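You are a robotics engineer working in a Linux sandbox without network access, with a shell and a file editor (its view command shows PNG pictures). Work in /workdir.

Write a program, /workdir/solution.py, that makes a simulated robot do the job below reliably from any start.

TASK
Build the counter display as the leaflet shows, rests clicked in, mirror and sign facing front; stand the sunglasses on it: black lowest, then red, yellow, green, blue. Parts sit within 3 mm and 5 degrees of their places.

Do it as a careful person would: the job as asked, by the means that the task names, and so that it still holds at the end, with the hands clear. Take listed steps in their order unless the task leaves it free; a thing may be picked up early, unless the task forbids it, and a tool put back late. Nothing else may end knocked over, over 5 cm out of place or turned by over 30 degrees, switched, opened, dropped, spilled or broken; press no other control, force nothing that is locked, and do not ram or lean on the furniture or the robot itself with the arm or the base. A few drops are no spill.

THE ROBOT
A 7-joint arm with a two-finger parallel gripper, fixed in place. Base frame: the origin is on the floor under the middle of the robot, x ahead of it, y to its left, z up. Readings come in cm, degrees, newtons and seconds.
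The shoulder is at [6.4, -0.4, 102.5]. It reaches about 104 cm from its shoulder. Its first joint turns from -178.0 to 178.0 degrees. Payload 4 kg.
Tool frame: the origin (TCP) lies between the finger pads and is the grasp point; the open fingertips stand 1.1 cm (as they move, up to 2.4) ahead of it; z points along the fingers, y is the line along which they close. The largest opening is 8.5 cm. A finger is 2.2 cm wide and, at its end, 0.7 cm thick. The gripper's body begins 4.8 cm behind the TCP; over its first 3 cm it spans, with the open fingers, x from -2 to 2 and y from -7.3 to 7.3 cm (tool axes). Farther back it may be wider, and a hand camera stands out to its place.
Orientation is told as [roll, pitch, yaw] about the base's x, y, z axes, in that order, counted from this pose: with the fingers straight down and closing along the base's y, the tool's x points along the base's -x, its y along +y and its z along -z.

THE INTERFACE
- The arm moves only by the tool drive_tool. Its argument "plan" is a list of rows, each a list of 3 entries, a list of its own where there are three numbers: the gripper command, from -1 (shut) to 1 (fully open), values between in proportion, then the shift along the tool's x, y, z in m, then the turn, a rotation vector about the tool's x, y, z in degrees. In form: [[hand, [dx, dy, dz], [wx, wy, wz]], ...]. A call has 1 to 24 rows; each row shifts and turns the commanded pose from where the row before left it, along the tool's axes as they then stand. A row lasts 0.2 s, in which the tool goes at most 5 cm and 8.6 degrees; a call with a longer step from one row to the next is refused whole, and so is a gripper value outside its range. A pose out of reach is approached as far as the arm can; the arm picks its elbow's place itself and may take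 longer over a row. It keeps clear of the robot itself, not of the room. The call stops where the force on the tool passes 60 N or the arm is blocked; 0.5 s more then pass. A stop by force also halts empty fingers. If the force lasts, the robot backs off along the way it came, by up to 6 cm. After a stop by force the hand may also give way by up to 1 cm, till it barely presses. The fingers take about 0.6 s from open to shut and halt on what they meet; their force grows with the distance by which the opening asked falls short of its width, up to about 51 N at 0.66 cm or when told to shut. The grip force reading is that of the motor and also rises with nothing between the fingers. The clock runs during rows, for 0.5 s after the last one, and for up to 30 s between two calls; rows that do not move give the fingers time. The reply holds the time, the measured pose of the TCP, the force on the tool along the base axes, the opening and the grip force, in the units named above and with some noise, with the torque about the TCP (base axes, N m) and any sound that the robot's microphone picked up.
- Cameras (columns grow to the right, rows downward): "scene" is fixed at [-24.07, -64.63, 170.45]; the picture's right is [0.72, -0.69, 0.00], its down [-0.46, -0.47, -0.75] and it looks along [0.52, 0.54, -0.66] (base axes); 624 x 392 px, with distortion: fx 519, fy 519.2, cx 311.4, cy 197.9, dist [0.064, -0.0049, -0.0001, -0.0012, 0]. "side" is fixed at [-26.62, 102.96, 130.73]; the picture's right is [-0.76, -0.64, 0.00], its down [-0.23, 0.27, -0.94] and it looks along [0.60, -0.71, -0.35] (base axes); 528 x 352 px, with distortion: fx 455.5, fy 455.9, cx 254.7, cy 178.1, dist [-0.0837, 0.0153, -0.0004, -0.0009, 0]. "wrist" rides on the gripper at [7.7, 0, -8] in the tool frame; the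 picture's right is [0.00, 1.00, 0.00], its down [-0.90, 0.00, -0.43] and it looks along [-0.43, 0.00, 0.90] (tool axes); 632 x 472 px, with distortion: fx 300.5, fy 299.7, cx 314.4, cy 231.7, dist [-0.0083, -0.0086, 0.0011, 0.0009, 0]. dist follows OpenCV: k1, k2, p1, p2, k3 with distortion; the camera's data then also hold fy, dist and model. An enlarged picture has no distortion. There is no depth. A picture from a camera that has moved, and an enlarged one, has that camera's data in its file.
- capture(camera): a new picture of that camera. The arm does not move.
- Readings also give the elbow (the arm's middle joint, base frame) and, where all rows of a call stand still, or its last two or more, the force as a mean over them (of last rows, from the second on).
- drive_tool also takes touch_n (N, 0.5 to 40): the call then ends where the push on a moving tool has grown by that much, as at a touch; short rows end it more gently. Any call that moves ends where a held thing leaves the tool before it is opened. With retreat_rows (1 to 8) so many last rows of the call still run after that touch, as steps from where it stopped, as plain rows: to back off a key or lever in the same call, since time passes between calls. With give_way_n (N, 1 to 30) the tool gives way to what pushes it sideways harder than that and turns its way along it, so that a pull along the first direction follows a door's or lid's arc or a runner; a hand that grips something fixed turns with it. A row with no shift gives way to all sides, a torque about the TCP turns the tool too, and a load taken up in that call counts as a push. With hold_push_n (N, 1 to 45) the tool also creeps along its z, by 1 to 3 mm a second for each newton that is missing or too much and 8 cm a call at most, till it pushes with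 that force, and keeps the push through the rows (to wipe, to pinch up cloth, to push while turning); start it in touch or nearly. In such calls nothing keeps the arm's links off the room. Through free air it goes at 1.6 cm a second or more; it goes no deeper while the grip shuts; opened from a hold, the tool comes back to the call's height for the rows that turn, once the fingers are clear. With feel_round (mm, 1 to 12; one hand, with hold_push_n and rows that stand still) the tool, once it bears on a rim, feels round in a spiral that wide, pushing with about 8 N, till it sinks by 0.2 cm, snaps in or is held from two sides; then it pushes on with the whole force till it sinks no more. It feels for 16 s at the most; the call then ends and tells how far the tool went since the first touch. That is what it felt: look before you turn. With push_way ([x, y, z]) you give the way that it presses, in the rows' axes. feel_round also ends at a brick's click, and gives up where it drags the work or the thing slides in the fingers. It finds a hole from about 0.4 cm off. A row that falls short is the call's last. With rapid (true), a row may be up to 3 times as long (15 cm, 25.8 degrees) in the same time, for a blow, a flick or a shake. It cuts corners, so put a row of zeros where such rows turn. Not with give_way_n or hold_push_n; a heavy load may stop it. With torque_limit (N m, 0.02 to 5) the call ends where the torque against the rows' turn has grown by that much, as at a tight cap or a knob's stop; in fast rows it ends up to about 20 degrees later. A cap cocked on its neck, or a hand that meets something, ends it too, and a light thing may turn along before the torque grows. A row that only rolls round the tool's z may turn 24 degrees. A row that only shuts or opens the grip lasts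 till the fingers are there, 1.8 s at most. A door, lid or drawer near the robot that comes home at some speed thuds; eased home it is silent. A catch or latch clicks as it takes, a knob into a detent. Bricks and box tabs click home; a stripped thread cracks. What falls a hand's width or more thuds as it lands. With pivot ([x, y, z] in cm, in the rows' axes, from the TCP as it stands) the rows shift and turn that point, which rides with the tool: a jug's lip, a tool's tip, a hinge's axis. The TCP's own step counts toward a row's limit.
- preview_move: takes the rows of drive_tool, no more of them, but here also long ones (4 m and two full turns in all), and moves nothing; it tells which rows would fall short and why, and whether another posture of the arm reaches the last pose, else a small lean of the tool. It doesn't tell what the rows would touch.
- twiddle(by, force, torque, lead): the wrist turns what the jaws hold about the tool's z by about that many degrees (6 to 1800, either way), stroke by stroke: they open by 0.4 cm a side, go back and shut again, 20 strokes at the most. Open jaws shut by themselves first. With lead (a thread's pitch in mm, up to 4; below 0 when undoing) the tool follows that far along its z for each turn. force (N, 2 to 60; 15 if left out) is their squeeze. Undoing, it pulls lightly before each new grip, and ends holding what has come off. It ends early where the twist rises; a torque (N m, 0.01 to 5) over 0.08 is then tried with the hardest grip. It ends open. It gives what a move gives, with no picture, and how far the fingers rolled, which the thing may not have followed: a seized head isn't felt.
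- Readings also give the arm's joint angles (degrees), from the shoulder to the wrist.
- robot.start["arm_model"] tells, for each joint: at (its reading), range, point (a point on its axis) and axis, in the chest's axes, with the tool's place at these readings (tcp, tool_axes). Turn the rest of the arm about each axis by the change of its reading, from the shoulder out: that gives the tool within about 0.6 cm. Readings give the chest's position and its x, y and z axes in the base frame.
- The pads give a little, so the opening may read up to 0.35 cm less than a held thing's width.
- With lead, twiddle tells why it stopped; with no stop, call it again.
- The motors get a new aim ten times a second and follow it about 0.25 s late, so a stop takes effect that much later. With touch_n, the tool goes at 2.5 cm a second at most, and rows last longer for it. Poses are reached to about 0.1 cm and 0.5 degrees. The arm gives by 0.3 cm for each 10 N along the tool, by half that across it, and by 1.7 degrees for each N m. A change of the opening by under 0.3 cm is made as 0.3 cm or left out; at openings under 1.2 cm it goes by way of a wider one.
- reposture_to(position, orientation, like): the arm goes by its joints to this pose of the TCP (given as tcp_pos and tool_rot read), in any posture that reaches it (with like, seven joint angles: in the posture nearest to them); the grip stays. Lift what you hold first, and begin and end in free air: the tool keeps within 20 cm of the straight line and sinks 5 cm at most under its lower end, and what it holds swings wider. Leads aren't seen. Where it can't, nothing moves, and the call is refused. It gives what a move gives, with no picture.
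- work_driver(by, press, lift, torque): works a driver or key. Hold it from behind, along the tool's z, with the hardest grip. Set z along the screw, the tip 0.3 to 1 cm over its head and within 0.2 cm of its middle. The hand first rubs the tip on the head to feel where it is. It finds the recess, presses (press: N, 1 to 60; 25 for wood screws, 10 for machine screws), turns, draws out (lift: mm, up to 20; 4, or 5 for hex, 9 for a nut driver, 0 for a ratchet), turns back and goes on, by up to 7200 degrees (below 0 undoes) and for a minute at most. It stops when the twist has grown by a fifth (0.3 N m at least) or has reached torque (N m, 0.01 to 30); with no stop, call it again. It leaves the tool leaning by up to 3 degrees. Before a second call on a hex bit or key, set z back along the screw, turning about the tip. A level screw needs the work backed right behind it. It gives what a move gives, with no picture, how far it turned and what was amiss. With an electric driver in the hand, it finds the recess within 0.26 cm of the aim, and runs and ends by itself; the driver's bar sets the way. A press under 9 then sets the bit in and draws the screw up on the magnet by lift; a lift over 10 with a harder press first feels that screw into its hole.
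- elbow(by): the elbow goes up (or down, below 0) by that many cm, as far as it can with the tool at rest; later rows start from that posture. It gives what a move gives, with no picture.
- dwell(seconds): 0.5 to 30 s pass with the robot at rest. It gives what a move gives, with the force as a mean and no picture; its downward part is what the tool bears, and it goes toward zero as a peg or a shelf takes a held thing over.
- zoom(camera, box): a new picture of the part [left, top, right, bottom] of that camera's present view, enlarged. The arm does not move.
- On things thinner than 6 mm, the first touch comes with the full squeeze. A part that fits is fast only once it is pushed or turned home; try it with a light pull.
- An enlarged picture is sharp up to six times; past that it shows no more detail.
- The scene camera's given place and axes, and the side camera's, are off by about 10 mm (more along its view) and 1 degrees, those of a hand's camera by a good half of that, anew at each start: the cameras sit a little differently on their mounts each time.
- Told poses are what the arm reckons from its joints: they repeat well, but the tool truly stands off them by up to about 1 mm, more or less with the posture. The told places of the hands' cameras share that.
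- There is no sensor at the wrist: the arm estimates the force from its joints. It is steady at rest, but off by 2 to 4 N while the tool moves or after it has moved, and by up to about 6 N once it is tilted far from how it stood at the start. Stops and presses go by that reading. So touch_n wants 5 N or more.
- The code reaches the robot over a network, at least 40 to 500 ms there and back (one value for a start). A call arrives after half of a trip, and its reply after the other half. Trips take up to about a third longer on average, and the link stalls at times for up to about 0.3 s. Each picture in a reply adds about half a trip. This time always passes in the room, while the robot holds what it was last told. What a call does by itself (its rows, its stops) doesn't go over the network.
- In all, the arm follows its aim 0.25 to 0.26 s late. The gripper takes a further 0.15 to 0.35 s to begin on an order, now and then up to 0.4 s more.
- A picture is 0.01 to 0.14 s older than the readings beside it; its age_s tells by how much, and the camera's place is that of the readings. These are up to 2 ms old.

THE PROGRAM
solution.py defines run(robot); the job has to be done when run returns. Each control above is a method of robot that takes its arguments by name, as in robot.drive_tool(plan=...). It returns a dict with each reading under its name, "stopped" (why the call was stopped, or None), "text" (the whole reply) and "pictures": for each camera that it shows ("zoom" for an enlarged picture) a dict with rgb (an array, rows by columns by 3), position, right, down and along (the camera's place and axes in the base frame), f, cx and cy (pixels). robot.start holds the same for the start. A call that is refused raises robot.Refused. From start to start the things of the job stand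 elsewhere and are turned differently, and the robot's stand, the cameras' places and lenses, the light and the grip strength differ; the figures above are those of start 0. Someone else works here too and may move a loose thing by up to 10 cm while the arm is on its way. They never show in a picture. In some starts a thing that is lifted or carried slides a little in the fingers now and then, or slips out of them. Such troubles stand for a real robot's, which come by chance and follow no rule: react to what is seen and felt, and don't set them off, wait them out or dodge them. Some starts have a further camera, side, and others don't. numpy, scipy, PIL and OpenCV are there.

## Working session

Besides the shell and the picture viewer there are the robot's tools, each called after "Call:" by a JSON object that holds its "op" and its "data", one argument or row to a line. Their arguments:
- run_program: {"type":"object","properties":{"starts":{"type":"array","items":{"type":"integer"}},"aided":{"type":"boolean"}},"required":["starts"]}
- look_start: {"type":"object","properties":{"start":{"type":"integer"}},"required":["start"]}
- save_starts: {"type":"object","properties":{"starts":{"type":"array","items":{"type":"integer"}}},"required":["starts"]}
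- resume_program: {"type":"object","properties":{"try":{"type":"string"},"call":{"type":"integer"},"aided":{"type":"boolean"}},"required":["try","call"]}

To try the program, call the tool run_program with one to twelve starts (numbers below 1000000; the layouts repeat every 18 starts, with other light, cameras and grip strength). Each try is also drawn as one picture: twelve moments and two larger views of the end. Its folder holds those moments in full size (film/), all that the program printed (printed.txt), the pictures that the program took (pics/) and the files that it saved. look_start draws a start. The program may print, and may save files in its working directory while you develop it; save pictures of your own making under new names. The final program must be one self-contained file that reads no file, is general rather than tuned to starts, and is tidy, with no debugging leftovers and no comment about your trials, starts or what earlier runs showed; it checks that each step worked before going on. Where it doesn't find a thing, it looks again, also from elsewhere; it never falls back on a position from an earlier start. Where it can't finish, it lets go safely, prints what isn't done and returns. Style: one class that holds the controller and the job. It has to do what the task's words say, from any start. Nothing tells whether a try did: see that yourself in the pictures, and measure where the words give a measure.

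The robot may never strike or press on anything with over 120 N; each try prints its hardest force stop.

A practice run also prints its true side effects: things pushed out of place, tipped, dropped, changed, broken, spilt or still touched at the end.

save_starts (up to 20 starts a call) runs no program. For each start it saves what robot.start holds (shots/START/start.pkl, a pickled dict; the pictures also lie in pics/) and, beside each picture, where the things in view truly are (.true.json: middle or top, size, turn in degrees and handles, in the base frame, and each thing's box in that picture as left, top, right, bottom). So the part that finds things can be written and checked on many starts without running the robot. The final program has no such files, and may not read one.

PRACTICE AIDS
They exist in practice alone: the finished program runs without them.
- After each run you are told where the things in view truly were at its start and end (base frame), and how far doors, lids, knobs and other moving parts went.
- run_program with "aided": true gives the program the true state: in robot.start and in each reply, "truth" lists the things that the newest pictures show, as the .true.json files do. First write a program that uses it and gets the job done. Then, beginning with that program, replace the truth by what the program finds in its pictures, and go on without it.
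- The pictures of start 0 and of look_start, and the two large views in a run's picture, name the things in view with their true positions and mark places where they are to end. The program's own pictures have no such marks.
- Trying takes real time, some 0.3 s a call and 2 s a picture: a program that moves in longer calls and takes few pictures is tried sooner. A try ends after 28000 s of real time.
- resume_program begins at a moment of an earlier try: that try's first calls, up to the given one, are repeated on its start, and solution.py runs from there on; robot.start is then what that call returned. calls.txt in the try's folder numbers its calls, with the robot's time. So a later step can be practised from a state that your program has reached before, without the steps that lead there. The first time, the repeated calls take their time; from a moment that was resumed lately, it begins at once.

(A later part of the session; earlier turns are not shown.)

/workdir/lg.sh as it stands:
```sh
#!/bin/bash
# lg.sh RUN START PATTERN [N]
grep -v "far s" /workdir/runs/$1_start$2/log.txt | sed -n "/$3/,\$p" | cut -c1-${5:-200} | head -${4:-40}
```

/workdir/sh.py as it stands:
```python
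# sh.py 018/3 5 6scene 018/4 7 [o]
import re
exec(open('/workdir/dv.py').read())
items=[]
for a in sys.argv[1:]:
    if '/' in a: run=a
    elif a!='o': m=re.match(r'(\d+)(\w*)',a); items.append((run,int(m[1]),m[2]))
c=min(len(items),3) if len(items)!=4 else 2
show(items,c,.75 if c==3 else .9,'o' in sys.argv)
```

Call:
{"op": "run_program", "data": {
  "starts": [0,1,2,3,8,13],
  "aided": true
}}

```text
start 0: the program ran to its end; ended at 918 s after 663 calls; force stops 0; side effects: none; picture: runs/019_start0/film.png
truly, at the start (base frame, cm): stepped side middle [50.1, 21.2, 84.3], turned -90.0 degrees; stepped side middle [50.1, -6.2, 84.3], turned -90.0 degrees; display shelf middle [34.8, 35.5, 75.6], turned -90.0 degrees; black display sunglasses middle [53.1, -17.7, 77.3], turned -90.0 degrees; display shelf middle [40.8, 35.5, 75.6], turned -90.0 degrees; red display sunglasses middle [35.1, -17.7, 77.3], turned -90.0 degrees; display shelf middle [46.8, 35.5, 75.6], turned -90.0 degrees; yellow display sunglasses middle [59.1, -17.7, 77.3], turned -90.0 degrees; display shelf middle [52.8, 35.5, 75.6], turned -90.0 degrees; green display sunglasses middle [41.1, -17.7, 77.3], turned -90.0 degrees; display shelf middle [58.8, 35.5, 75.6], turned -90.0 degrees; blue display sunglasses middle [47.1, -17.7, 77.3], turned -90.0 degrees; display mirror middle [64.8, -21.0, 80.5], turned -90.0 degrees; name sign middle [64.8, 35.5, 76.7], turned -90.0 degrees; nose rest middle [35.3, -30.5, 77.6], turned -90.0 degrees; nose rest middle [41.3, -30.5, 77.6], turned -90.0 degrees
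truly, at the end (base frame, cm): stepped side middle [51.2, 15.8, 84.7], turned -90.0 degrees; stepped side middle [51.2, -0.6, 84.7], turned -90.0 degrees; display shelf middle [50.2, 7.6, 84.4], turned -90.0 degrees; black display sunglasses middle [40.1, 7.4, 81.4], turned -90.0 degrees; display shelf middle [40.6, 7.5, 78.8], turned -90.0 degrees; red display sunglasses middle [44.9, 7.5, 84.2], turned -89.0 degrees; display shelf middle [45.4, 7.6, 81.6], turned -90.0 degrees; yellow display sunglasses middle [49.7, 7.6, 87.0], turned -89.0 degrees; display shelf middle [59.8, 7.6, 90.0], turned -90.0 degrees; green display sunglasses middle [54.5, 7.5, 89.8], turned -89.0 degrees; display shelf middle [54.9, 7.6, 87.2], turned -90.0 degrees; blue display sunglasses middle [57.4, 8.3, 89.0], turned -89.0 degrees; display mirror middle [63.2, 7.6, 95.8], turned -90.0 degrees; name sign middle [37.1, 7.5, 77.1], turned -90.0 degrees; nose rest middle [40.5, 7.5, 80.8], turned -90.0 degrees; nose rest middle [45.3, 7.6, 83.6], turned -90.0 degrees
Not done: glasses 5
notes ['nopick shelf t112', 'retry rest t291', 'retry mirror t561', 'retry mirror t578', 'retry mirror t600', 'retry mirror t619', 'retry mirror t639', 'unseated glasses 4 None t803', 'unseated glasses 4 None t810', 'lost glasses t824', 'lost glasses t853', 'nomove glasses 4 t853', 'lost glasses t883', 'nomove glasses 4 t883'] real 2102

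start 1: the program ran to its end; ended at 333 s after 193 calls; force stops 0; side effects: none; picture: runs/019_start1/film.png
truly, at the start (base frame, cm): stepped side middle [55.1, 26.2, 84.3], turned -90.0 degrees; stepped side middle [55.1, -1.2, 84.3], turned -90.0 degrees; display shelf middle [39.8, 40.5, 75.6], turned -90.0 degrees; black display sunglasses middle [58.1, -12.7, 77.3], turned -90.0 degrees; display shelf middle [45.8, 40.5, 75.6], turned -90.0 degrees; red display sunglasses middle [40.1, -12.7, 77.3], turned -90.0 degrees; display shelf middle [51.8, 40.5, 75.6], turned -90.0 degrees; yellow display sunglasses middle [64.1, -12.7, 77.3], turned -90.0 degrees; display shelf middle [57.8, 40.5, 75.6], turned -90.0 degrees; green display sunglasses middle [46.1, -12.7, 77.3], turned -90.0 degrees; display shelf middle [65.1, 43.6, 75.6], turned 93.0 degrees; blue display sunglasses middle [52.1, -12.7, 77.3], turned -90.0 degrees; display mirror middle [69.8, -16.0, 80.5], turned -90.0 degrees; name sign middle [69.8, 40.5, 76.7], turned -90.0 degrees; nose rest middle [40.3, -25.5, 77.6], turned -90.0 degrees; nose rest middle [46.3, -25.5, 77.6], turned -90.0 degrees
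truly, at the end (base frame, cm): stepped side middle [56.0, 20.9, 84.7], turned -90.0 degrees; stepped side middle [56.1, 4.5, 84.7], turned -90.0 degrees; display shelf middle [45.5, 12.7, 78.8], turned -90.0 degrees; black display sunglasses middle [58.2, -12.7, 77.3], turned -90.0 degrees; display shelf middle [47.6, 42.6, 75.6], turned -90.0 degrees; red display sunglasses middle [40.2, -12.7, 77.3], turned -90.0 degrees; display shelf middle [51.8, 40.5, 75.6], turned -90.0 degrees; yellow display sunglasses middle [64.2, -12.7, 77.3], turned -90.0 degrees; display shelf middle [50.3, 12.7, 81.6], turned -90.0 degrees; green display sunglasses middle [46.2, -12.7, 77.3], turned -90.0 degrees; display shelf middle [55.1, 12.7, 84.4], turned -90.0 degrees; blue display sunglasses middle [52.2, -12.7, 77.3], turned -90.0 degrees; display mirror middle [69.8, -16.0, 80.5], turned -90.0 degrees; name sign middle [69.8, 40.5, 76.7], turned -90.0 degrees; nose rest middle [40.3, -25.5, 77.6], turned -90.0 degrees; nose rest middle [46.3, -25.5, 77.6], turned -90.0 degrees
Not done: shelf 4, shelf 5, rest 1, rest 2, rest 3, rest 4, rest 5, sign 1, mirror 1, glasses 1, glasses 2, glasses 3, glasses 4, glasses 5
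notes ['nopick shelf t152', 'nopick shelf t256', 'nomove shelf 3 t256', 'nopick shelf t291', 'nomove shelf 3 t291', 'nopick shelf t326', 'nomove shelf 3 t326'] real 612

start 2: the program ran to its end; ended at 145 s after 62 calls; force stops 0; side effects: none; picture: runs/019_start2/film.png
truly, at the start (base frame, cm): stepped side middle [50.1, 16.2, 84.3], turned -90.0 degrees; stepped side middle [50.1, -11.2, 84.3], turned -90.0 degrees; display shelf middle [34.8, 30.5, 75.6], turned -90.0 degrees; black display sunglasses middle [53.1, -22.7, 77.3], turned -90.0 degrees; display shelf middle [40.8, 30.5, 75.6], turned -90.0 degrees; red display sunglasses middle [35.1, -22.7, 77.3], turned -90.0 degrees; display shelf middle [46.8, 30.5, 75.6], turned -90.0 degrees; yellow display sunglasses middle [59.1, -22.7, 77.3], turned -90.0 degrees; display shelf middle [52.8, 30.5, 75.6], turned -90.0 degrees; green display sunglasses middle [41.1, -22.7, 77.3], turned -90.0 degrees; display shelf middle [58.8, 30.5, 75.6], turned -90.0 degrees; blue display sunglasses middle [47.1, -22.7, 77.3], turned -90.0 degrees; display mirror middle [64.8, -26.0, 80.5], turned -90.0 degrees; name sign middle [64.8, 30.5, 76.7], turned -90.0 degrees; nose rest middle [35.3, -35.5, 77.6], turned -90.0 degrees; nose rest middle [41.3, -35.5, 77.6], turned -90.0 degrees
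truly, at the end (base frame, cm): stepped side middle [50.1, 16.2, 84.3], turned -90.0 degrees; stepped side middle [50.1, -11.2, 84.3], turned -90.0 degrees; display shelf middle [34.8, 30.5, 75.6], turned -90.0 degrees; black display sunglasses middle [53.1, -22.7, 77.3], turned -90.0 degrees; display shelf middle [40.8, 30.5, 75.6], turned -90.0 degrees; red display sunglasses middle [35.1, -22.7, 77.3], turned -90.0 degrees; display shelf middle [46.8, 30.5, 75.6], turned -90.0 degrees; yellow display sunglasses middle [59.1, -22.7, 77.3], turned -90.0 degrees; display shelf middle [52.8, 30.5, 75.6], turned -90.0 degrees; green display sunglasses middle [41.1, -22.7, 77.3], turned -90.0 degrees; display shelf middle [58.8, 30.5, 75.6], turned -90.0 degrees; blue display sunglasses middle [47.1, -22.7, 77.3], turned -90.0 degrees; display mirror middle [64.8, -26.0, 80.5], turned -90.0 degrees; name sign middle [64.8, 30.5, 76.7], turned -90.0 degrees; nose rest middle [35.3, -35.5, 77.6], turned -90.0 degrees; nose rest middle [41.3, -35.5, 77.6], turned -90.0 degrees
Not done: side 1, side 2, shelf 1, shelf 2, shelf 3, shelf 4, shelf 5, rest 1, rest 2, rest 3, rest 4, rest 5, sign 1, mirror 1, glasses 1, glasses 2, glasses 3, glasses 4, glasses 5
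notes ['lost side side rest rest mirror glasses glasses glasses glasses glasses t60', 'nomove side 0 t68', 'lost side side rest rest rest rest mirror glasses glasses glasses glasses glasses t102', 'nomove side 0 t102', 'lost side side rest rest mirror glasses glasses glasses glasses glasses t137', 'nomove side 0 t137'] real 163

start 3: the program ran to its end; ended at 996 s after 721 calls; force stops 0; side effects: none; picture: runs/019_start3/film.png
truly, at the start (base frame, cm): stepped side middle [60.1, 31.2, 84.3], turned -90.0 degrees; stepped side middle [60.1, 3.8, 84.3], turned -90.0 degrees; display shelf middle [44.8, 45.5, 75.6], turned -90.0 degrees; black display sunglasses middle [63.1, -7.7, 77.3], turned -90.0 degrees; display shelf middle [50.8, 45.5, 75.6], turned -90.0 degrees; red display sunglasses middle [45.1, -7.7, 77.3], turned -90.0 degrees; display shelf middle [56.8, 45.5, 75.6], turned -90.0 degrees; yellow display sunglasses middle [69.1, -7.7, 77.3], turned -90.0 degrees; display shelf middle [62.8, 45.5, 75.6], turned -90.0 degrees; green display sunglasses middle [51.1, -7.7, 77.3], turned -90.0 degrees; display shelf middle [68.8, 45.5, 75.6], turned -90.0 degrees; blue display sunglasses middle [57.1, -7.7, 77.3], turned -90.0 degrees; display mirror middle [74.8, -11.0, 80.5], turned -90.0 degrees; name sign middle [74.8, 45.5, 76.7], turned -90.0 degrees; nose rest middle [45.3, -20.5, 77.6], turned -90.0 degrees; nose rest middle [51.3, -20.5, 77.6], turned -90.0 degrees
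truly, at the end (base frame, cm): stepped side middle [61.2, 25.7, 84.7], turned -90.0 degrees; stepped side middle [61.2, 9.3, 84.7], turned -90.0 degrees; display shelf middle [50.6, 17.5, 78.8], turned -90.0 degrees; black display sunglasses middle [63.2, -7.7, 77.3], turned -90.0 degrees; display shelf middle [60.2, 17.5, 84.4], turned -90.0 degrees; red display sunglasses middle [45.2, -7.7, 77.3], turned -90.0 degrees; display shelf middle [55.4, 17.5, 81.6], turned -90.0 degrees; yellow display sunglasses middle [69.2, -7.7, 77.3], turned -90.0 degrees; display shelf middle [65.0, 17.5, 87.2], turned -90.0 degrees; green display sunglasses middle [51.2, -7.7, 77.3], turned -90.0 degrees; display shelf middle [69.8, 17.5, 90.0], turned -90.0 degrees; blue display sunglasses middle [57.2, -7.7, 77.3], turned -90.0 degrees; display mirror middle [75.0, -11.2, 81.5], turned -90.0 degrees; name sign middle [47.1, 17.5, 77.1], turned -90.0 degrees; nose rest middle [50.5, 17.5, 80.8], turned -90.0 degrees; nose rest middle [55.3, 17.5, 83.6], turned -90.0 degrees
Not done: mirror 1, glasses 1, glasses 2, glasses 3, glasses 4, glasses 5
notes ['nopick shelf t150', 'nopick shelf t218', 'nopick shelf t262', 'SLIP shelf t279', 'thud t279', 'SLIP shelf t303', 'thud t303', 'retry mirror t657', 'retry mirror t677', 'retry mirror t698', 'retry mirror t717', 'retry mirror t738', 'retry mirror t758', 'retry mirror t781'] real 2183

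start 8: the program ran to its end; ended at 341 s after 225 calls; force stops 0; side effects: none; picture: runs/019_start8/film.png
truly, at the start (base frame, cm): stepped side middle [60.1, 21.2, 84.3], turned -90.0 degrees; stepped side middle [60.1, -6.2, 84.3], turned -90.0 degrees; display shelf middle [41.9, 34.1, 75.3], turned -89.0 degrees; black display sunglasses middle [63.1, -17.7, 77.3], turned -90.0 degrees; display shelf middle [49.6, 32.8, 75.6], turned 79.0 degrees; red display sunglasses middle [45.1, -17.7, 77.3], turned -90.0 degrees; display shelf middle [56.8, 35.5, 75.6], turned -90.0 degrees; yellow display sunglasses middle [69.1, -17.7, 77.3], turned -90.0 degrees; display shelf middle [62.8, 35.5, 75.6], turned -90.0 degrees; green display sunglasses middle [51.1, -17.7, 77.3], turned -90.0 degrees; display shelf middle [68.8, 35.5, 75.6], turned -90.0 degrees; blue display sunglasses middle [57.1, -17.7, 77.3], turned -90.0 degrees; display mirror middle [74.8, -21.0, 80.5], turned -90.0 degrees; name sign middle [74.8, 35.5, 76.7], turned -90.0 degrees; nose rest middle [45.3, -30.5, 77.6], turned -90.0 degrees; nose rest middle [51.3, -30.5, 77.6], turned -90.0 degrees
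truly, at the end (base frame, cm): stepped side middle [61.1, 15.8, 84.7], turned -90.0 degrees; stepped side middle [61.1, -0.7, 84.7], turned -90.0 degrees; display shelf middle [70.9, 7.4, 82.6], turned -67.0 degrees; black display sunglasses middle [63.2, -17.7, 77.3], turned -90.0 degrees; display shelf middle [50.6, 7.5, 78.9], turned -90.0 degrees; red display sunglasses middle [45.2, -17.7, 77.3], turned -90.0 degrees; display shelf middle [60.2, 7.6, 84.5], turned -90.0 degrees; yellow display sunglasses middle [69.2, -17.7, 77.3], turned -90.0 degrees; display shelf middle [55.4, 7.5, 81.7], turned -90.0 degrees; green display sunglasses middle [51.2, -17.7, 77.3], turned -90.0 degrees; display shelf middle [64.9, 7.6, 87.3], turned -90.0 degrees; blue display sunglasses middle [57.2, -17.7, 77.3], turned -90.0 degrees; display mirror middle [74.8, -21.0, 80.5], turned -90.0 degrees; name sign middle [74.8, 35.5, 76.7], turned -90.0 degrees; nose rest middle [45.3, -30.5, 77.6], turned -90.0 degrees; nose rest middle [51.3, -30.5, 77.6], turned -90.0 degrees
Not done: shelf 5, rest 1, rest 2, rest 3, rest 4, rest 5, sign 1, mirror 1, glasses 1, glasses 2, glasses 3, glasses 4, glasses 5
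notes ['nopick shelf t138', 'SLIP shelf t238', 'lost shelf t248', 'lost shelf t271', 'nomove shelf 4 t271', 'lost shelf t304', 'nomove shelf 4 t304', 'lost shelf t334', 'nomove shelf 4 t334'] real 561

start 13: the program ran to its end; ended at 1315 s after 915 calls; force stops 0; side effects: none; picture: runs/019_start13/film.png
truly, at the start (base frame, cm): stepped side middle [65.1, 21.2, 84.3], turned -90.0 degrees; stepped side middle [65.1, -6.2, 84.3], turned -90.0 degrees; display shelf middle [49.8, 35.5, 75.6], turned -90.0 degrees; black display sunglasses middle [68.1, -17.7, 77.3], turned -90.0 degrees; display shelf middle [55.8, 35.5, 75.6], turned -90.0 degrees; red display sunglasses middle [50.1, -17.7, 77.3], turned -90.0 degrees; display shelf middle [60.9, 32.3, 75.6], turned -87.0 degrees; yellow display sunglasses middle [74.1, -17.7, 77.3], turned -90.0 degrees; display shelf middle [67.8, 35.5, 75.6], turned -90.0 degrees; green display sunglasses middle [56.1, -17.7, 77.3], turned -90.0 degrees; display shelf middle [73.8, 35.5, 75.6], turned -90.0 degrees; blue display sunglasses middle [62.1, -17.7, 77.3], turned -90.0 degrees; display mirror middle [79.8, -21.0, 80.5], turned -90.0 degrees; name sign middle [79.8, 35.5, 76.7], turned -90.0 degrees; nose rest middle [50.3, -30.5, 77.6], turned -90.0 degrees; nose rest middle [56.3, -30.5, 77.6], turned -90.0 degrees
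truly, at the end (base frame, cm): stepped side middle [64.2, 15.3, 84.7], turned -88.0 degrees; stepped side middle [64.8, -1.1, 84.7], turned -88.0 degrees; display shelf middle [58.7, 6.8, 81.6], turned -88.0 degrees; black display sunglasses middle [67.5, -18.5, 77.3], turned -91.0 degrees; display shelf middle [68.3, 7.2, 87.2], turned -88.0 degrees; red display sunglasses middle [49.5, -18.9, 77.3], turned -88.0 degrees; display shelf middle [63.5, 7.0, 84.4], turned -88.0 degrees; yellow display sunglasses middle [71.4, -17.8, 75.8], turned -94.0 degrees; display shelf middle [53.9, 6.6, 78.8], turned -88.0 degrees; green display sunglasses middle [55.5, -18.7, 77.3], turned -88.0 degrees; display shelf middle [73.1, 7.4, 90.0], turned -88.0 degrees; blue display sunglasses middle [61.5, -18.5, 77.3], turned -88.0 degrees; display mirror middle [73.2, -22.5, 79.0], turned -83.0 degrees; name sign middle [50.4, 6.5, 77.1], turned -88.0 degrees; nose rest middle [53.8, 6.6, 80.8], turned -88.0 degrees; nose rest middle [58.6, 6.8, 83.6], turned -88.0 degrees
Not done: mirror 1, glasses 1, glasses 2, glasses 3, glasses 4, glasses 5
notes ['nopick shelf t127', 'retry mirror t609', 'retry mirror t632', 'retry mirror t658', 'retry mirror t680', 'retry mirror t706', 'retry mirror t726', 'retry mirror t753', 'retry mirror t776', 'retry mirror t803', 'retry mirror t826', 'retry mirror t850', 'retry mirror t876', 'retry mirror t934'] real 3394
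```

```bash
cd /workdir; ./lg.sh 019 3 "MOVE.*mirror" 24 170; c=$(grep -A8 "MOVE.*mirror" runs/019_start3/log.txt | grep -o " c[0-9]*" | sed -n 4p | tr -d ' c'); awk -v c=$c '$1>c && $1<c+21' runs/019_start3/moves.txt | cut -c1-150
```

```text
MOVE t618 c407 mirror 0 from [14.57 -28.50 0.09 | 0.0 -0.2 -0.1] grip 0.3 [ 0.   -3.   10.25] dir [ 0.  0. -1.] cam [-0. -1.  0.] tilts 2 7 cost 3.6 
   v78 t626 c410 q [ -2  63  47  29 -42  93 -67] w 2.28
   seen mirror True 0.66/0.43 148 [0.31 0.02 -0.00 | -0.0 -1.3 -0.1] TRUE[-0.21  0.06  0.07] y-90 t0
   picked True w 0.29 F [-1.1  0.9 -0.5]
   v79 t638 c417 q [ 19  55  49  16 -42 106 -96] w 0.29
   disp True 0.64 963 [0.00 0.07 0.02 | 0.0 0.0 -0.1] TRUE[-0.02  0.   -0.05] y-90 t0 TRUE[-0.    0.   -0.04] y-90 t0
   held True 0.64/0.63 0.66/0.64 315 [0.17 -0.00 0.04 | 0.2 -0.3 -0.3] slid [0.14 -0.04 0.11 | 0.1 -0.2 -0.2] TRUE[-0.11  0.04  0.01] y-90 t8
   v80 t641 c421 q [ 21  55  49  20 -41 104 -95] w 0.29
   disp True 0.65 1056 [-0.01 0.01 0.00 | 0.0 0.0 0.0] TRUE[-0.01 -0.02 -0.06] y-90 t0 TRUE[ 0.01  0.01 -0.05] y-90 t0
   held True 0.64/0.61 0.64/0.59 334 [0.00 0.03 0.02 | 0.0 0.2 -0.3] slid [-0.03 0.06 0.07 | -0.3 0.3 -0.3] TRUE[-0.19  0.01  0.07] y-90 t7
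   lowered left 2.58 F [ 1.2 -0.7  1.2] lat [-0.35  0.08]
   v81 t660 c440 q [ 20  55  48  19 -40 104 -94] w 0.29
   disp True 0.65 1039 [0.02 -0.02 0.00 | 0.0 0.0 -0.0] TRUE[-0.04 -0.01 -0.06] y-90 t0 TRUE[-0.    0.02 -0.05] y-90 t0
   held True 0.65/0.60 0.64/0.59 336 [-0.01 -0.02 -0.01 | -0.2 0.1 -0.1] slid [-0.02 -0.00 -0.01 | -0.3 0.1 -0.1] TRUE[-0.19  0.05  0.01] y-89 t7
   lowered left 2.59 F [ 2.6 -0.9  1.1] lat [-0.35 -0.02]
   v82 t680 c459 q [ 21  53  47  20 -39 104 -94] w 0.29
   disp True 0.65 1004 [-0.06 -0.00 0.01 | 0.0 0.0 0.1] TRUE[-0.09  0.   -0.07] y-90 t0 TRUE[ 0.04  0.02 -0.06] y-90 t0
   held True 0.61/0.50 0.60/0.48 317 [0.05 -0.06 0.01 | -0.1 -0.2 -0.2] slid [0.09 -0.13 0.02 | -0.3 -0.3 -0.2] TRUE[-0.25  0.12  0.04] y-89 t9
   v83 t682 c463 q [ 21  54  47  22 -39 102 -94] w 0.29
   disp True 0.64 1075 [0.03 0.03 -0.01 | 0.0 0.0 -0.0] TRUE[-0.11 -0.02 -0.06] y-90 t0 TRUE[ 0.01  0.01 -0.05] y-90 t0
   held True 0.63/0.54 0.63/0.54 337 [-0.00 0.08 -0.00 | 0.1 0.1 0.1] slid [-0.03 0.13 0.00 | 0.1 0.1 0.2] TRUE[-0.21  0.04  0.  ] y-89 t7
   lowered left 2.44 F [2.5 0.1 2.9] lat [-0.31  0.03]
   v84 t700 c481 q [ 20  55  46  19 -38 104 -95] w 0.29
   disp True 0.64 1032 [-0.05 -0.02 0.00 | 0.0 0.0 -0.1] TRUE[-0.07 -0.02 -0.07] y-90 t0 TRUE[-0.03  0.01 -0.05] y-90 t0
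411 drive_ 9 touch_n t629.5 [74.43, -13.99, 86.78] [-3.5, -0.1, 89.8] F [-1.6, -0.3, 1.1] w 2.28 
412 drive_ 2 t630.5 [74.46, -14.11, 86.88] [-3.8, 0.3, 89.8] F [-1.4, -0.3, 0.8] w 2.28 
413 drive_ 2 t631.5 [74.3, -14.07, 86.76] [-3.4, -0.2, 89.8] F [-0.2, -0.4, 0.1] w 2.28 
414 drive_ 2 t632.9 [74.34, -14.05, 86.84] [-3.2, -0.2, 89.8] F [-1.3, -0.3, 0.9] w 0.32 
415 drive_ 7 touch_n t634.9 [74.38, -14.09, 89.65] [-3.5, -0.2, 89.8] F [-1.1, 0.9, -0.5] w 0.29 
416 drive_ 15 t638.5 [72.08, 14.47, 107.99] [-8.1, -0.3, 90.3] F [-0.4, -1.3, -0.2] w 0.29 
420 drive_ 3 t640.8 [72.02, 14.51, 106.44] [-7.3, 0.0, 90.0] F [-1.1, -1.0, 0.2] w 0.29 
424 drive_ 2 t642.8 [71.91, 14.56, 106.34] [-6.6, -0.1, 90.5] F [-0.5, -1.6, 1.4] w 0.29 
425 drive_ 2 t643.8 [71.86, 14.43, 106.36] [-6.8, 0.3, 90.5] F [-0.7, -0.9, 0.9] w 0.29 
426 drive_ 2 t644.8 [71.95, 14.54, 106.31] [-7.0, -0.3, 90.6] F [-1.7, -0.2, 0.6] w 0.29 
427 drive_ 17 touch_n t647.2 [71.9, 14.54, 104.56] [-7.0, -0.3, 90.7] F [-0.4, 0.2, 0.8] w 0.29 stopped in row 9: the force on the tool changed by
428 drive_ 2 t648.2 [72.0, 14.5, 104.58] [-7.1, -0.2, 90.8] F [-1.3, 0.2, 2.1] w 0.29 
429 drive_ 2 t649.2 [72.06, 14.57, 104.61] [-7.1, -0.1, 90.8] F [-1.5, -0.4, 1.8] w 0.29 
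430 drive_ 2 t650.2 [72.15, 14.54, 104.61] [-7.0, -0.1, 90.9] F [-2.1, -0.3, 1.7] w 0.29 
```

```bash
cd /workdir && head -12 runs/019_start2/log.txt | cut -c1-170; grep -m1 "^tray" runs/019_start2/log.txt runs/018_start2/log.txt | cut -c1-220; echo; ./lg.sh 019 1 "MOVE t2[34]" 16 170; echo; grep -B7 -A1 "left the\|held thing" runs/019_start3/log.txt runs/019_start8/log.txt | grep -v "far s" | cut -c16-190
```

```text
   v1 t12 c4 q [ 17   7   1  87   6  66 -17] w 8.51
   v2 t15 c6 q [ -7   8  14  87 -10  66  23] w 8.51
   v3 t19 c8 q [ 39  23  -5  66  16  76 -45] w 8.51
   v4 t22 c10 q [ 11  21  -2  69   6  70 -14] w 8.51
   v5 t26 c12 q [ -7  31  22  67  -2  85 -64] w 8.51
   v6 t29 c14 q [  40   14   12   86   15   79 -120] w 8.51
   v7 t35 c16 q [-85  16 -32 100 -15  58  61] w 8.51
   v8 t40 c18 q [ 21  17 -54 106  43  63 -92] w 8.51
   v9 t47 c21 q [ 12  42 -20  50   1  97  62] w 8.51
   v10 t50 c23 q [-38  11 -16  90 -15  76 114] w 8.51
  stock not side False 0.30/0.20 448 [0.41 0.03 0.01 | 0.0 -0.1 -0.3] TRUE[-1.16 -0.06 -0.05] y-90 t0
  stock not side False 0.30/0.27 386 [0.27 -0.03 0.00 | -0.1 -0.1 -0.3] TRUE[-1.4  -0.06 -0.05] y-90 t0
runs/019_start2/log.txt:tray [51.58 2.56 74.95 | 0.0 0.0 0.5] base [0.31 -0.02 0.01 | 0.0 0.0 -0.4] mount [0.61 0.23 0.55 | -0.0 -0.7 -0.0] wood [ 4.73 -0.01  0.38] True
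runs/018_start2/log.txt:tray [50.46 2.56 74.95 | 0.0 0.0 -0.1] base [0.04 -0.00 0.00 | 0.0 0.0 0.1] mount [0.59 0.10 0.52 | -0.2 -0.7 0.3] wood [ 4.76 -0.01  0.38] True


/log.txt-   picked False w 4.63 F [-0.1  0.1  1.5]
/log.txt-MOVE t262 c179 shelf 4 from [8.49 27.99 -0.00 | -0.1 -0.0 -0.1] grip 3 [0.  0.  0.6] dir [ 0.    0.34 -0.94] cam [-0. -1. -0.] tilts 0 0 cost 1.7 
/log.txt-   v39 t269 c182 q [  27   70    0   30  -19   72 -113] w 4.63
/log.txt-   seen shelf True 0.74/0.62 0.57/0.50 259 [0.02 0.01 0.01 | 0.2 0.0 -0.0] TRUE[-0.07  0.07 -0.  ] y-90 t0
/log.txt-   v40 t274 c185 q [  28   75    0   26  -19   70 -113] w 4.63
/log.txt-   seen shelf True 0.78/0.73 0.56/0.43 305 [0.01 -0.04 0.01 | 0.0 0.0 -0.0] TRUE[-0.08  0.11 -0.01] y-90 t0
/log.txt-   picked True w 3.0 F [ 0.4 -0.9 -1.1]
/log.txt:   ! t279.1 [62.94, 40.23, 95.31] [0.0, 0.4, 1.7] w 0.0 ['heard: thud', 'stopped in row 7: the held thing left the tool; the commanded pose is now t']
/log.txt-   v41 t284 c192 q [  25   39   -1   66  -20   63 -109] w 3.0

/log.txt-  stock shelf  [3.10 28.03 0.01 | -0.0 -0.0 -0.2] TRUE[-0.05  0.03 -0.  ] y-90 t0
/log.txt-MOVE t288 c196 shelf 4 from [3.10 28.03 0.01 | -0.0 -0.0 -0.2] grip 3 [0.   0.   0.41] dir [ 0.    0.17 -0.98] cam [-0. -1. -0.] tilts 0 0 cost 0.8 
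/log.txt-   v44 t292 c198 q [  35   66    5   36  -13   73 -120] w 4.6
/log.txt-   seen shelf True 0.71/0.65 0.58/0.49 259 [-0.00 -0.01 0.01 | 0.1 0.0 -0.1] TRUE[-0.05  0.05 -0.01] y-90 t0
/log.txt-   v45 t297 c202 q [  36   70    5   36  -14   69 -120] w 4.6
/log.txt-   seen shelf True 0.78/0.76 0.58/0.47 298 [0.02 -0.04 0.02 | 0.0 0.0 -0.0] TRUE[-0.06  0.09 -0.03] y-90 t0
/log.txt-   picked True w 3.0 F [0.4 0.3 0.4]
/log.txt:   ! t303.1 [57.98, 43.84, 94.48] [0.9, 0.4, 0.6] w 0.0 ['heard: thud', 'stopped in row 6: the held thing left the tool; the commanded pose is now t']
/log.txt-   v46 t308 c209 q [  31   34    1   73  -20   58 -113] w 3.0

/log.txt-   seated True 0.73/0.67 811 [0.03 -0.03 -0.06 | 0.1 -0.7 -0.0] TRUE[ 0.03 -0.   -0.07] y-90 t0
/log.txt-MOVE t224 c166 shelf 4 from [-18.04 26.56 -0.10 | 0.0 -23.8 0.4] grip 0.26 [-1.37  0.    0.98] dir [ 0.  0. -1.] cam [-0. -1.  0.] tilts 0 0 cost 7.0 
/log.txt-   v37 t228 c168 q [  90   38   42  118  -14   19 -135] w 1.84
/log.txt-   seen shelf True 0.71/0.60 0.60/0.48 201 [0.00 -0.01 -0.03 | 0.0 0.0 0.1] TRUE[ 0.01  0.04 -0.13] y-89 t24
/log.txt-   v38 t232 c170 q [  81   44   34  117  -16   11 -132] w 1.84
/log.txt-   seen shelf True 0.75/0.74 0.62/0.52 190 [0.01 -0.01 -0.03 | -0.0 0.0 0.0] TRUE[-0.01  0.05 -0.11] y-89 t24
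/log.txt-   picked True w 0.29 F [ 1.1 -1.4 -1.5]
/log.txt:   ! t238.3 [68.35, 7.51, 96.03] [-0.6, -0.2, 0.4] w 0.0 ['stopped in row 17: the held thing left the tool; the commanded pose is now ']
/log.txt-   v39 t243 c177 q [  2  43  25  60 -40  84 -68] w 3.0
```

```bash
cd /workdir && grep -v "far s\|disp " runs/019_start0/log.txt | sed -n '/MOVE.*glasses 0/,$p' | grep -v "^   v" | cut -c1-175 | head -42
```

```text
MOVE t653 c485 glasses 0 from [2.71 -25.17 -0.04 | 0.0 4.1 -0.4] grip 1.3 [ 0.25 -3.6   3.75] dir [ 0.  0. -1.] cam [-0. -1.  0.] tilts 2 3 cost 0.0 
   seen glasses True 0.57/0.22 446 [0.15 0.12 0.01 | 0.0 -0.2 -0.1] TRUE[-0.38 -0.2  -0.01] y-90 t6
   picked True w 1.33 F [ 1.   0.  -1.7]
   held True 0.53/0.32 0.54/0.36 565 [0.28 0.05 0.03 | 0.4 -2.3 0.1] slid [0.22 -0.00 0.19 | 0.2 -1.4 -0.1] TRUE[-0.34 -0.14  0.02] y-90 t4
   held True 0.52/0.32 0.53/0.33 639 [0.05 0.03 0.03 | 0.2 -0.8 -0.1] slid [-0.04 -0.07 0.18 | -0.3 0.4 -0.3] TRUE[-0.35 -0.21 -0.04] y-89 t2
   lowered left -0.10 F [0.1 0.9 1.5] lat [0.04 0.03]
   seated True 0.52/0.38 805 [0.00 -0.11 0.03 | -0.1 2.6 -0.4] TRUE[-0.32 -0.13 -0.12] y-90 t5
MOVE t679 c505 glasses 1 from [-15.22 -25.17 0.02 | 0.0 2.9 -0.1] grip 1.3 [ 0.25 -3.6   3.75] dir [ 0.  0. -1.] cam [-0. -1.  0.] tilts 2 3 cost 0.0 
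   seen glasses True 0.59/0.22 447 [0.10 0.07 0.02 | 0.0 0.8 -0.3] TRUE[-0.39 -0.14 -0.09] y-90 t6
   picked True w 1.33 F [ 1.  -0.2 -0.2]
   held True 0.55/0.32 0.54/0.31 556 [0.19 0.01 0.01 | 0.1 -1.2 -1.1] slid [0.18 0.01 0.02 | 0.2 -1.0 -1.0] TRUE[-0.35 -0.15 -0.08] y-90 t4
   held True 0.54/0.32 0.54/0.34 642 [0.03 -0.01 0.00 | 0.0 0.0 0.0] slid [0.04 -0.02 0.00 | 0.2 -0.1 0.0] TRUE[-0.33 -0.16 -0.09] y-89 t3
   lowered left 0.03 F [0.8 1.6 0.6] lat [ 0.03 -0.02]
   seated True 0.54/0.35 822 [0.10 -0.07 0.07 | -0.1 1.4 0.3] TRUE[-0.35 -0.1  -0.13] y-89 t3
MOVE t708 c529 glasses 2 from [8.72 -25.20 -0.01 | 0.1 3.6 -0.0] grip 1.3 [ 0.25 -3.6   3.75] dir [ 0.  0. -1.] cam [-0. -1.  0.] tilts 2 3 cost 0.0 
   seen glasses True 0.59/0.15 453 [0.06 0.09 0.04 | 0.1 1.3 -0.6] TRUE[-0.34 -0.15 -0.07] y-90 t6
   picked True w 1.28 F [ 0.9  0.5 -2.2]
   held True 0.52/0.33 0.53/0.31 575 [0.19 0.03 0.06 | 0.6 -1.1 0.0] slid [0.15 -0.03 0.11 | 0.2 -0.7 -0.0] TRUE[-0.29 -0.14 -0.07] y-89 t3
   held True 0.52/0.34 0.51/0.33 641 [-0.00 -0.02 0.01 | -0.2 -0.1 -0.0] slid [-0.01 -0.04 0.04 | -0.4 -0.2 -0.0] TRUE[-0.31 -0.15 -0.1 ] y-89 t2
   lowered left -0.02 F [-2.3 -0.1  6.3] lat [0.12 0.03]
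   seated True 0.54/0.36 833 [0.08 -0.01 0.06 | -0.1 1.6 -0.0] TRUE[-0.37 -0.08 -0.15] y-89 t3
MOVE t737 c553 glasses 3 from [-9.33 -25.20 -0.01 | 0.0 4.3 -0.2] grip 1.3 [ 0.25 -3.6   3.75] dir [ 0.  0. -1.] cam [-0. -1.  0.] tilts 2 3 cost 0.0 
   seen glasses True 0.62/0.22 442 [0.09 0.09 0.03 | 0.0 1.3 -0.3] TRUE[-0.35 -0.13 -0.06] y-90 t6
   picked True w 1.28 F [ 1.3  0.1 -1.2]
   held True 0.54/0.35 0.55/0.35 597 [0.19 0.00 -0.01 | -0.2 -0.7 -1.0] slid [0.19 0.02 -0.02 | -0.2 -0.7 -1.1] TRUE[-0.37 -0.09 -0.07] y-90 t2
   held True 0.54/0.37 0.54/0.37 656 [0.08 0.05 0.05 | 0.4 -0.5 0.1] slid [0.07 0.03 0.08 | 0.3 -0.4 0.0] TRUE[-0.34 -0.18 -0.09] y-89 t2
   lowered left 0.01 F [-1.1  0.3  4.7] lat [-0.04 -0.04]
   seated True 0.56/0.41 818 [0.06 -0.06 0.02 | 0.2 1.9 0.1] TRUE[-0.33 -0.12 -0.12] y-89 t4
MOVE t764 c574 glasses 4 from [-3.28 -25.19 -0.04 | 0.0 3.6 -0.2] grip 1.3 [0.25 3.6  3.75] dir [ 0.  0. -1.] cam [0. 1. 0.] tilts 2 22 cost 12.2 
   seen glasses True 0.56/0.12 461 [0.11 -0.06 0.02 | -0.0 0.6 -0.2] TRUE[-0.36 -0.01 -0.02] y-90 t6
   picked True w 1.36 F [ 2.2 -0.1 -1.4]
   held True 0.53/0.33 0.53/0.32 636 [0.18 -0.05 0.02 | -0.3 -0.2 0.5] slid [0.17 -0.10 0.04 | -0.1 -0.2 0.6] TRUE[-0.31  0.03 -0.13] y-89 t21
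   held True 0.54/0.31 0.54/0.30 697 [-0.02 -0.00 -0.01 | 0.1 -0.1 0.0] slid [-0.02 -0.02 -0.03 | 0.1 -0.1 0.1] TRUE[-0.3   0.01 -0.19] y-90 t22
   lowered left 0.10 F [-0.5 -1.1  6.2] lat [0.07 0.02]
   seated None 0.05/0.03 795 [-0.00 0.05 0.06 | 0.5 0.3 -0.6] TRUE[-2.11  0.73 -3.72] y-89 t166
   seated None 0.11/0.07 1565 [-0.69 -1.21 0.13 | 7.0 -11.2 3.9] TRUE[-2.11  0.73 -3.72] y-89 t166
  stock not glasses False 0.08/0.05 71 [-0.04 0.03 -0.00 | -0.0 0.1 0.2] 
  stock not glasses False 0.05/0.04 65 [0.04 0.01 0.00 | 0.0 0.0 -0.4] 
  stock not glasses False 0.05/0.05 35 [-0.06 0.01 -0.00 | -0.0 -0.0 0.2] 
  stock not glasses False 0.00/0.00 0 [0.00 0.00 0.00 | 0.0 0.0 -0.0] 
  stock not glasses False 0.05/0.02 45 [0.13 -0.01 0.01 | 0.0 0.0 -0.2] 
STOCK False 3 v103
```

```bash
cd /workdir && grep -v "far s\|disp \|held " runs/019_start1/log.txt | sed -n '/MOVE.*shelf 3/,$p' | cut -c1-175 | head -12;  grep -v "far s\|disp \|held " runs/019_start1/log.txt | grep -B3 -A9 "picked False" | cut -c1-150 | head -16; python3 sh.py 019/2 1 4 6 019/8 39 40 019/0 99 o
```

```text
MOVE t251 c156 shelf 3 from [-7.63 30.07 0.04 | -0.1 -0.1 0.3] grip 0.26 [-1.37  0.    0.98] dir [ 0.  0. -1.] cam [-0. -1.  0.] tilts 0 0 cost 7.0 
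   v35 t256 c158 q [  56   49   19   72  -16   62 -125] w 1.84
   seen shelf True 0.55/0.50 0.41/0.35 250 [0.17 0.05 -0.00 | 0.0 -0.0 178.9] TRUE[-0.25  0.12 -0.05] y-90 t0
   picked False w 1.84 F [ 1.6 -0.7  0.2]
NO MOVE ('shelf', 3)
   v36 t261 c160 q [  7  32  28  69  -6  84 -72] w 1.84
   v37 t264 c162 q [  54   27   25   73    7   82 -121] w 1.84
   v38 t269 c164 q [-56   8 -10 112 -23  51  58] w 1.84
   v39 t274 c166 q [ 52  26 -19  90  37  61 -86] w 1.84
   v40 t280 c169 q [ 16  51 -44  42  22  95  46] w 1.84
   v41 t283 c171 q [-51  21 -59  91   5  67  83] w 1.84
STOCK True 6 v41
MOVE t128 c73 shelf 0 from [-9.50 27.99 0.04 | -0.0 -0.0 -0.0] grip 3 [0.   0.   0.22] dir [ 0.  0. -1.] cam [-0. -1.  0.] tilts 0 0 cost 0.0 
   v16 t140 c76 q [  57   48   22   78  -19   58 -122] w 4.61
   seen shelf True 0.65/0.58 0.47/0.37 238 [-0.01 0.08 -0.02 | -0.0 0.0 -0.0] TRUE[-0.01  0.08 -0.04] y-90 t0
   picked False w 4.61 F [ 1.2 -0.8 -1.1]
   v17 t155 c86 q [  47   20   18   98  -29   51 -106] w 4.61
   v18 t158 c88 q [  99   30   34   98   20   47 -173] w 4.61
   v19 t161 c90 q [  70   58   28   31   -6  101 -142] w 4.61
  stock not shelf False 0.16/0.03 0.11/0.01 650 [-0.35 0.34 -0.04 | 0.0 -0.0 -179.2] TRUE[ 1.79  2.18 -0.04] y-90 t0
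STOCK True 3 v19
  stock shelf  [-7.63 30.07 0.04 | -0.1 -0.1 0.3] TRUE[-0.08  0.18 -0.06] y-90 t0
MOVE t161 c90 shelf 0 from [-15.47 28.04 0.06 | -0.1 -0.1 -0.1] grip 3 [0.   0.   0.22] dir [ 0.  0. -1.] cam [-0. -1.  0.] tilts 0 0 cost 0.0 
   v20 t165 c92 q [  61   43   18   87  -15   53 -129] w 4.61
   seen shelf True 0.72/0.66 0.62/0.55 239 [-0.01 0.04 -0.02 | 0.0 0.0 0.0] TRUE[-0.03  0.07 -0.06] y-90 t0
--
MOVE t251 c156 shelf 3 from [-7.63 30.07 0.04 | -0.1 -0.1 0.3] grip 0.26 [-1.37  0.    0.98] dir [ 0.  0. -1.] cam [-0. -1.  0.] tilts 0 0 cost 7.0 
   v35 t256 c158 q [  56   49   19   72  -16   62 -125] w 1.84
```

View /workdir/v/a.png

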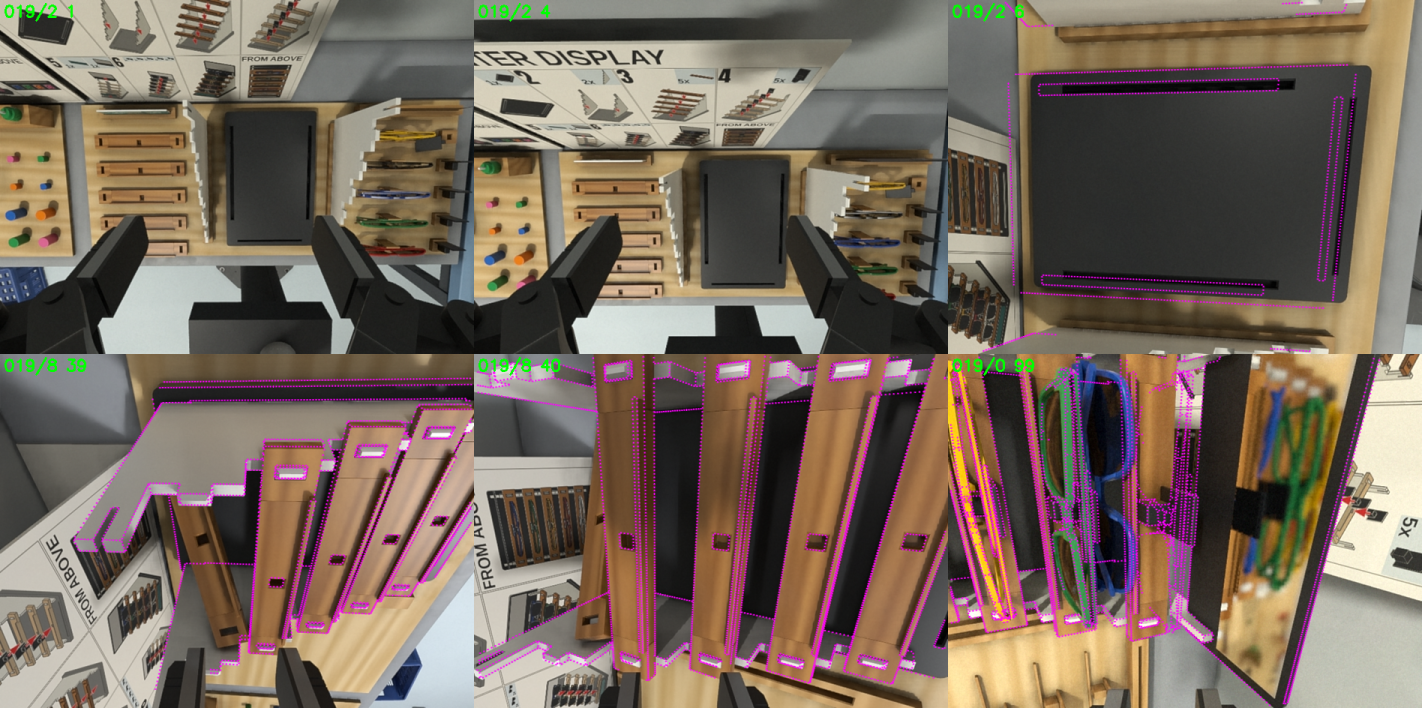

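```bash
cd /workdir && grep -A12 "MOVE.*glasses 4" runs/019_start0/log.txt | grep "^   v" | cut -c1-40; awk '$1>588 && $1<604' runs/019_start0/moves.txt | cut -c1-150; python3 sh.py 019/0 98 98side 98scene 019/1 35 o
```

```text
   v94 t773 c577 q [-27  33 -13 102  10 
   v95 t785 c584 q [  2  20 -18  97  18 
   v96 t787 c588 q [  3  21 -17 100  20 
591 drive_ 2 t788.8 [57.43, 11.28, 97.47] [21.5, 0.5, -89.9] F [1.8, 1.1, 0.8] w 1.36 
592 drive_ 2 t789.8 [57.55, 11.26, 97.58] [21.8, 0.9, -90.4] F [1.5, 2.1, -0.1] w 1.36 
593 drive_ 2 t790.8 [57.45, 11.23, 97.6] [21.8, 0.2, -89.9] F [2.5, 3.1, 0.1] w 1.36 
594 drive_ 10 touch_n t793.3 [57.56, 11.28, 95.26] [22.3, 0.4, -90.3] F [2.0, 2.0, 6.3] w 1.36 
595 drive_ 2 t794.3 [57.56, 11.27, 95.26] [22.2, 0.4, -90.3] F [2.7, 2.4, 4.0] w 1.36 
596 drive_ 2 t795.3 [57.56, 11.26, 95.27] [22.1, 0.3, -90.3] F [3.8, 2.2, 1.3] w 1.36 
597 drive_ 2 t796.5 [57.52, 11.23, 95.24] [21.7, 0.6, -90.3] F [1.4, 1.9, 1.9] w 2.15 
598 drive_ 7 touch_n t798.5 [59.01, 11.24, 95.19] [21.7, 0.6, -90.3] F [1.6, 1.0, 1.5] w 2.15 
599 drive_ 5 t800.0 [58.78, 11.34, 97.56] [21.8, 0.6, -90.2] F [1.6, 2.2, -0.2] w 2.15 
600 drive_ 8 touch_n t803.0 [56.87, 11.27, 102.2] [21.7, 0.6, -90.2] F [2.5, 1.8, -0.2] w 2.15 Traceback (most recent call last):
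  File "/workdir/sh.py", line 9, in <module>
    show(items,c,.75 if c==3 else .9,'o' in sys.argv)
    ~~~~^^^^^^^^^^^^^^^^^^^^^^^^^^^^^^^^^^^^^^^^^^^^^
  File "<string>", line 41, in show
  File "<string>", line 28, in load
FileNotFoundError: [Errno 2] No such file or directory: '/workdir/runs/019_start0/v098side.pkl'
```

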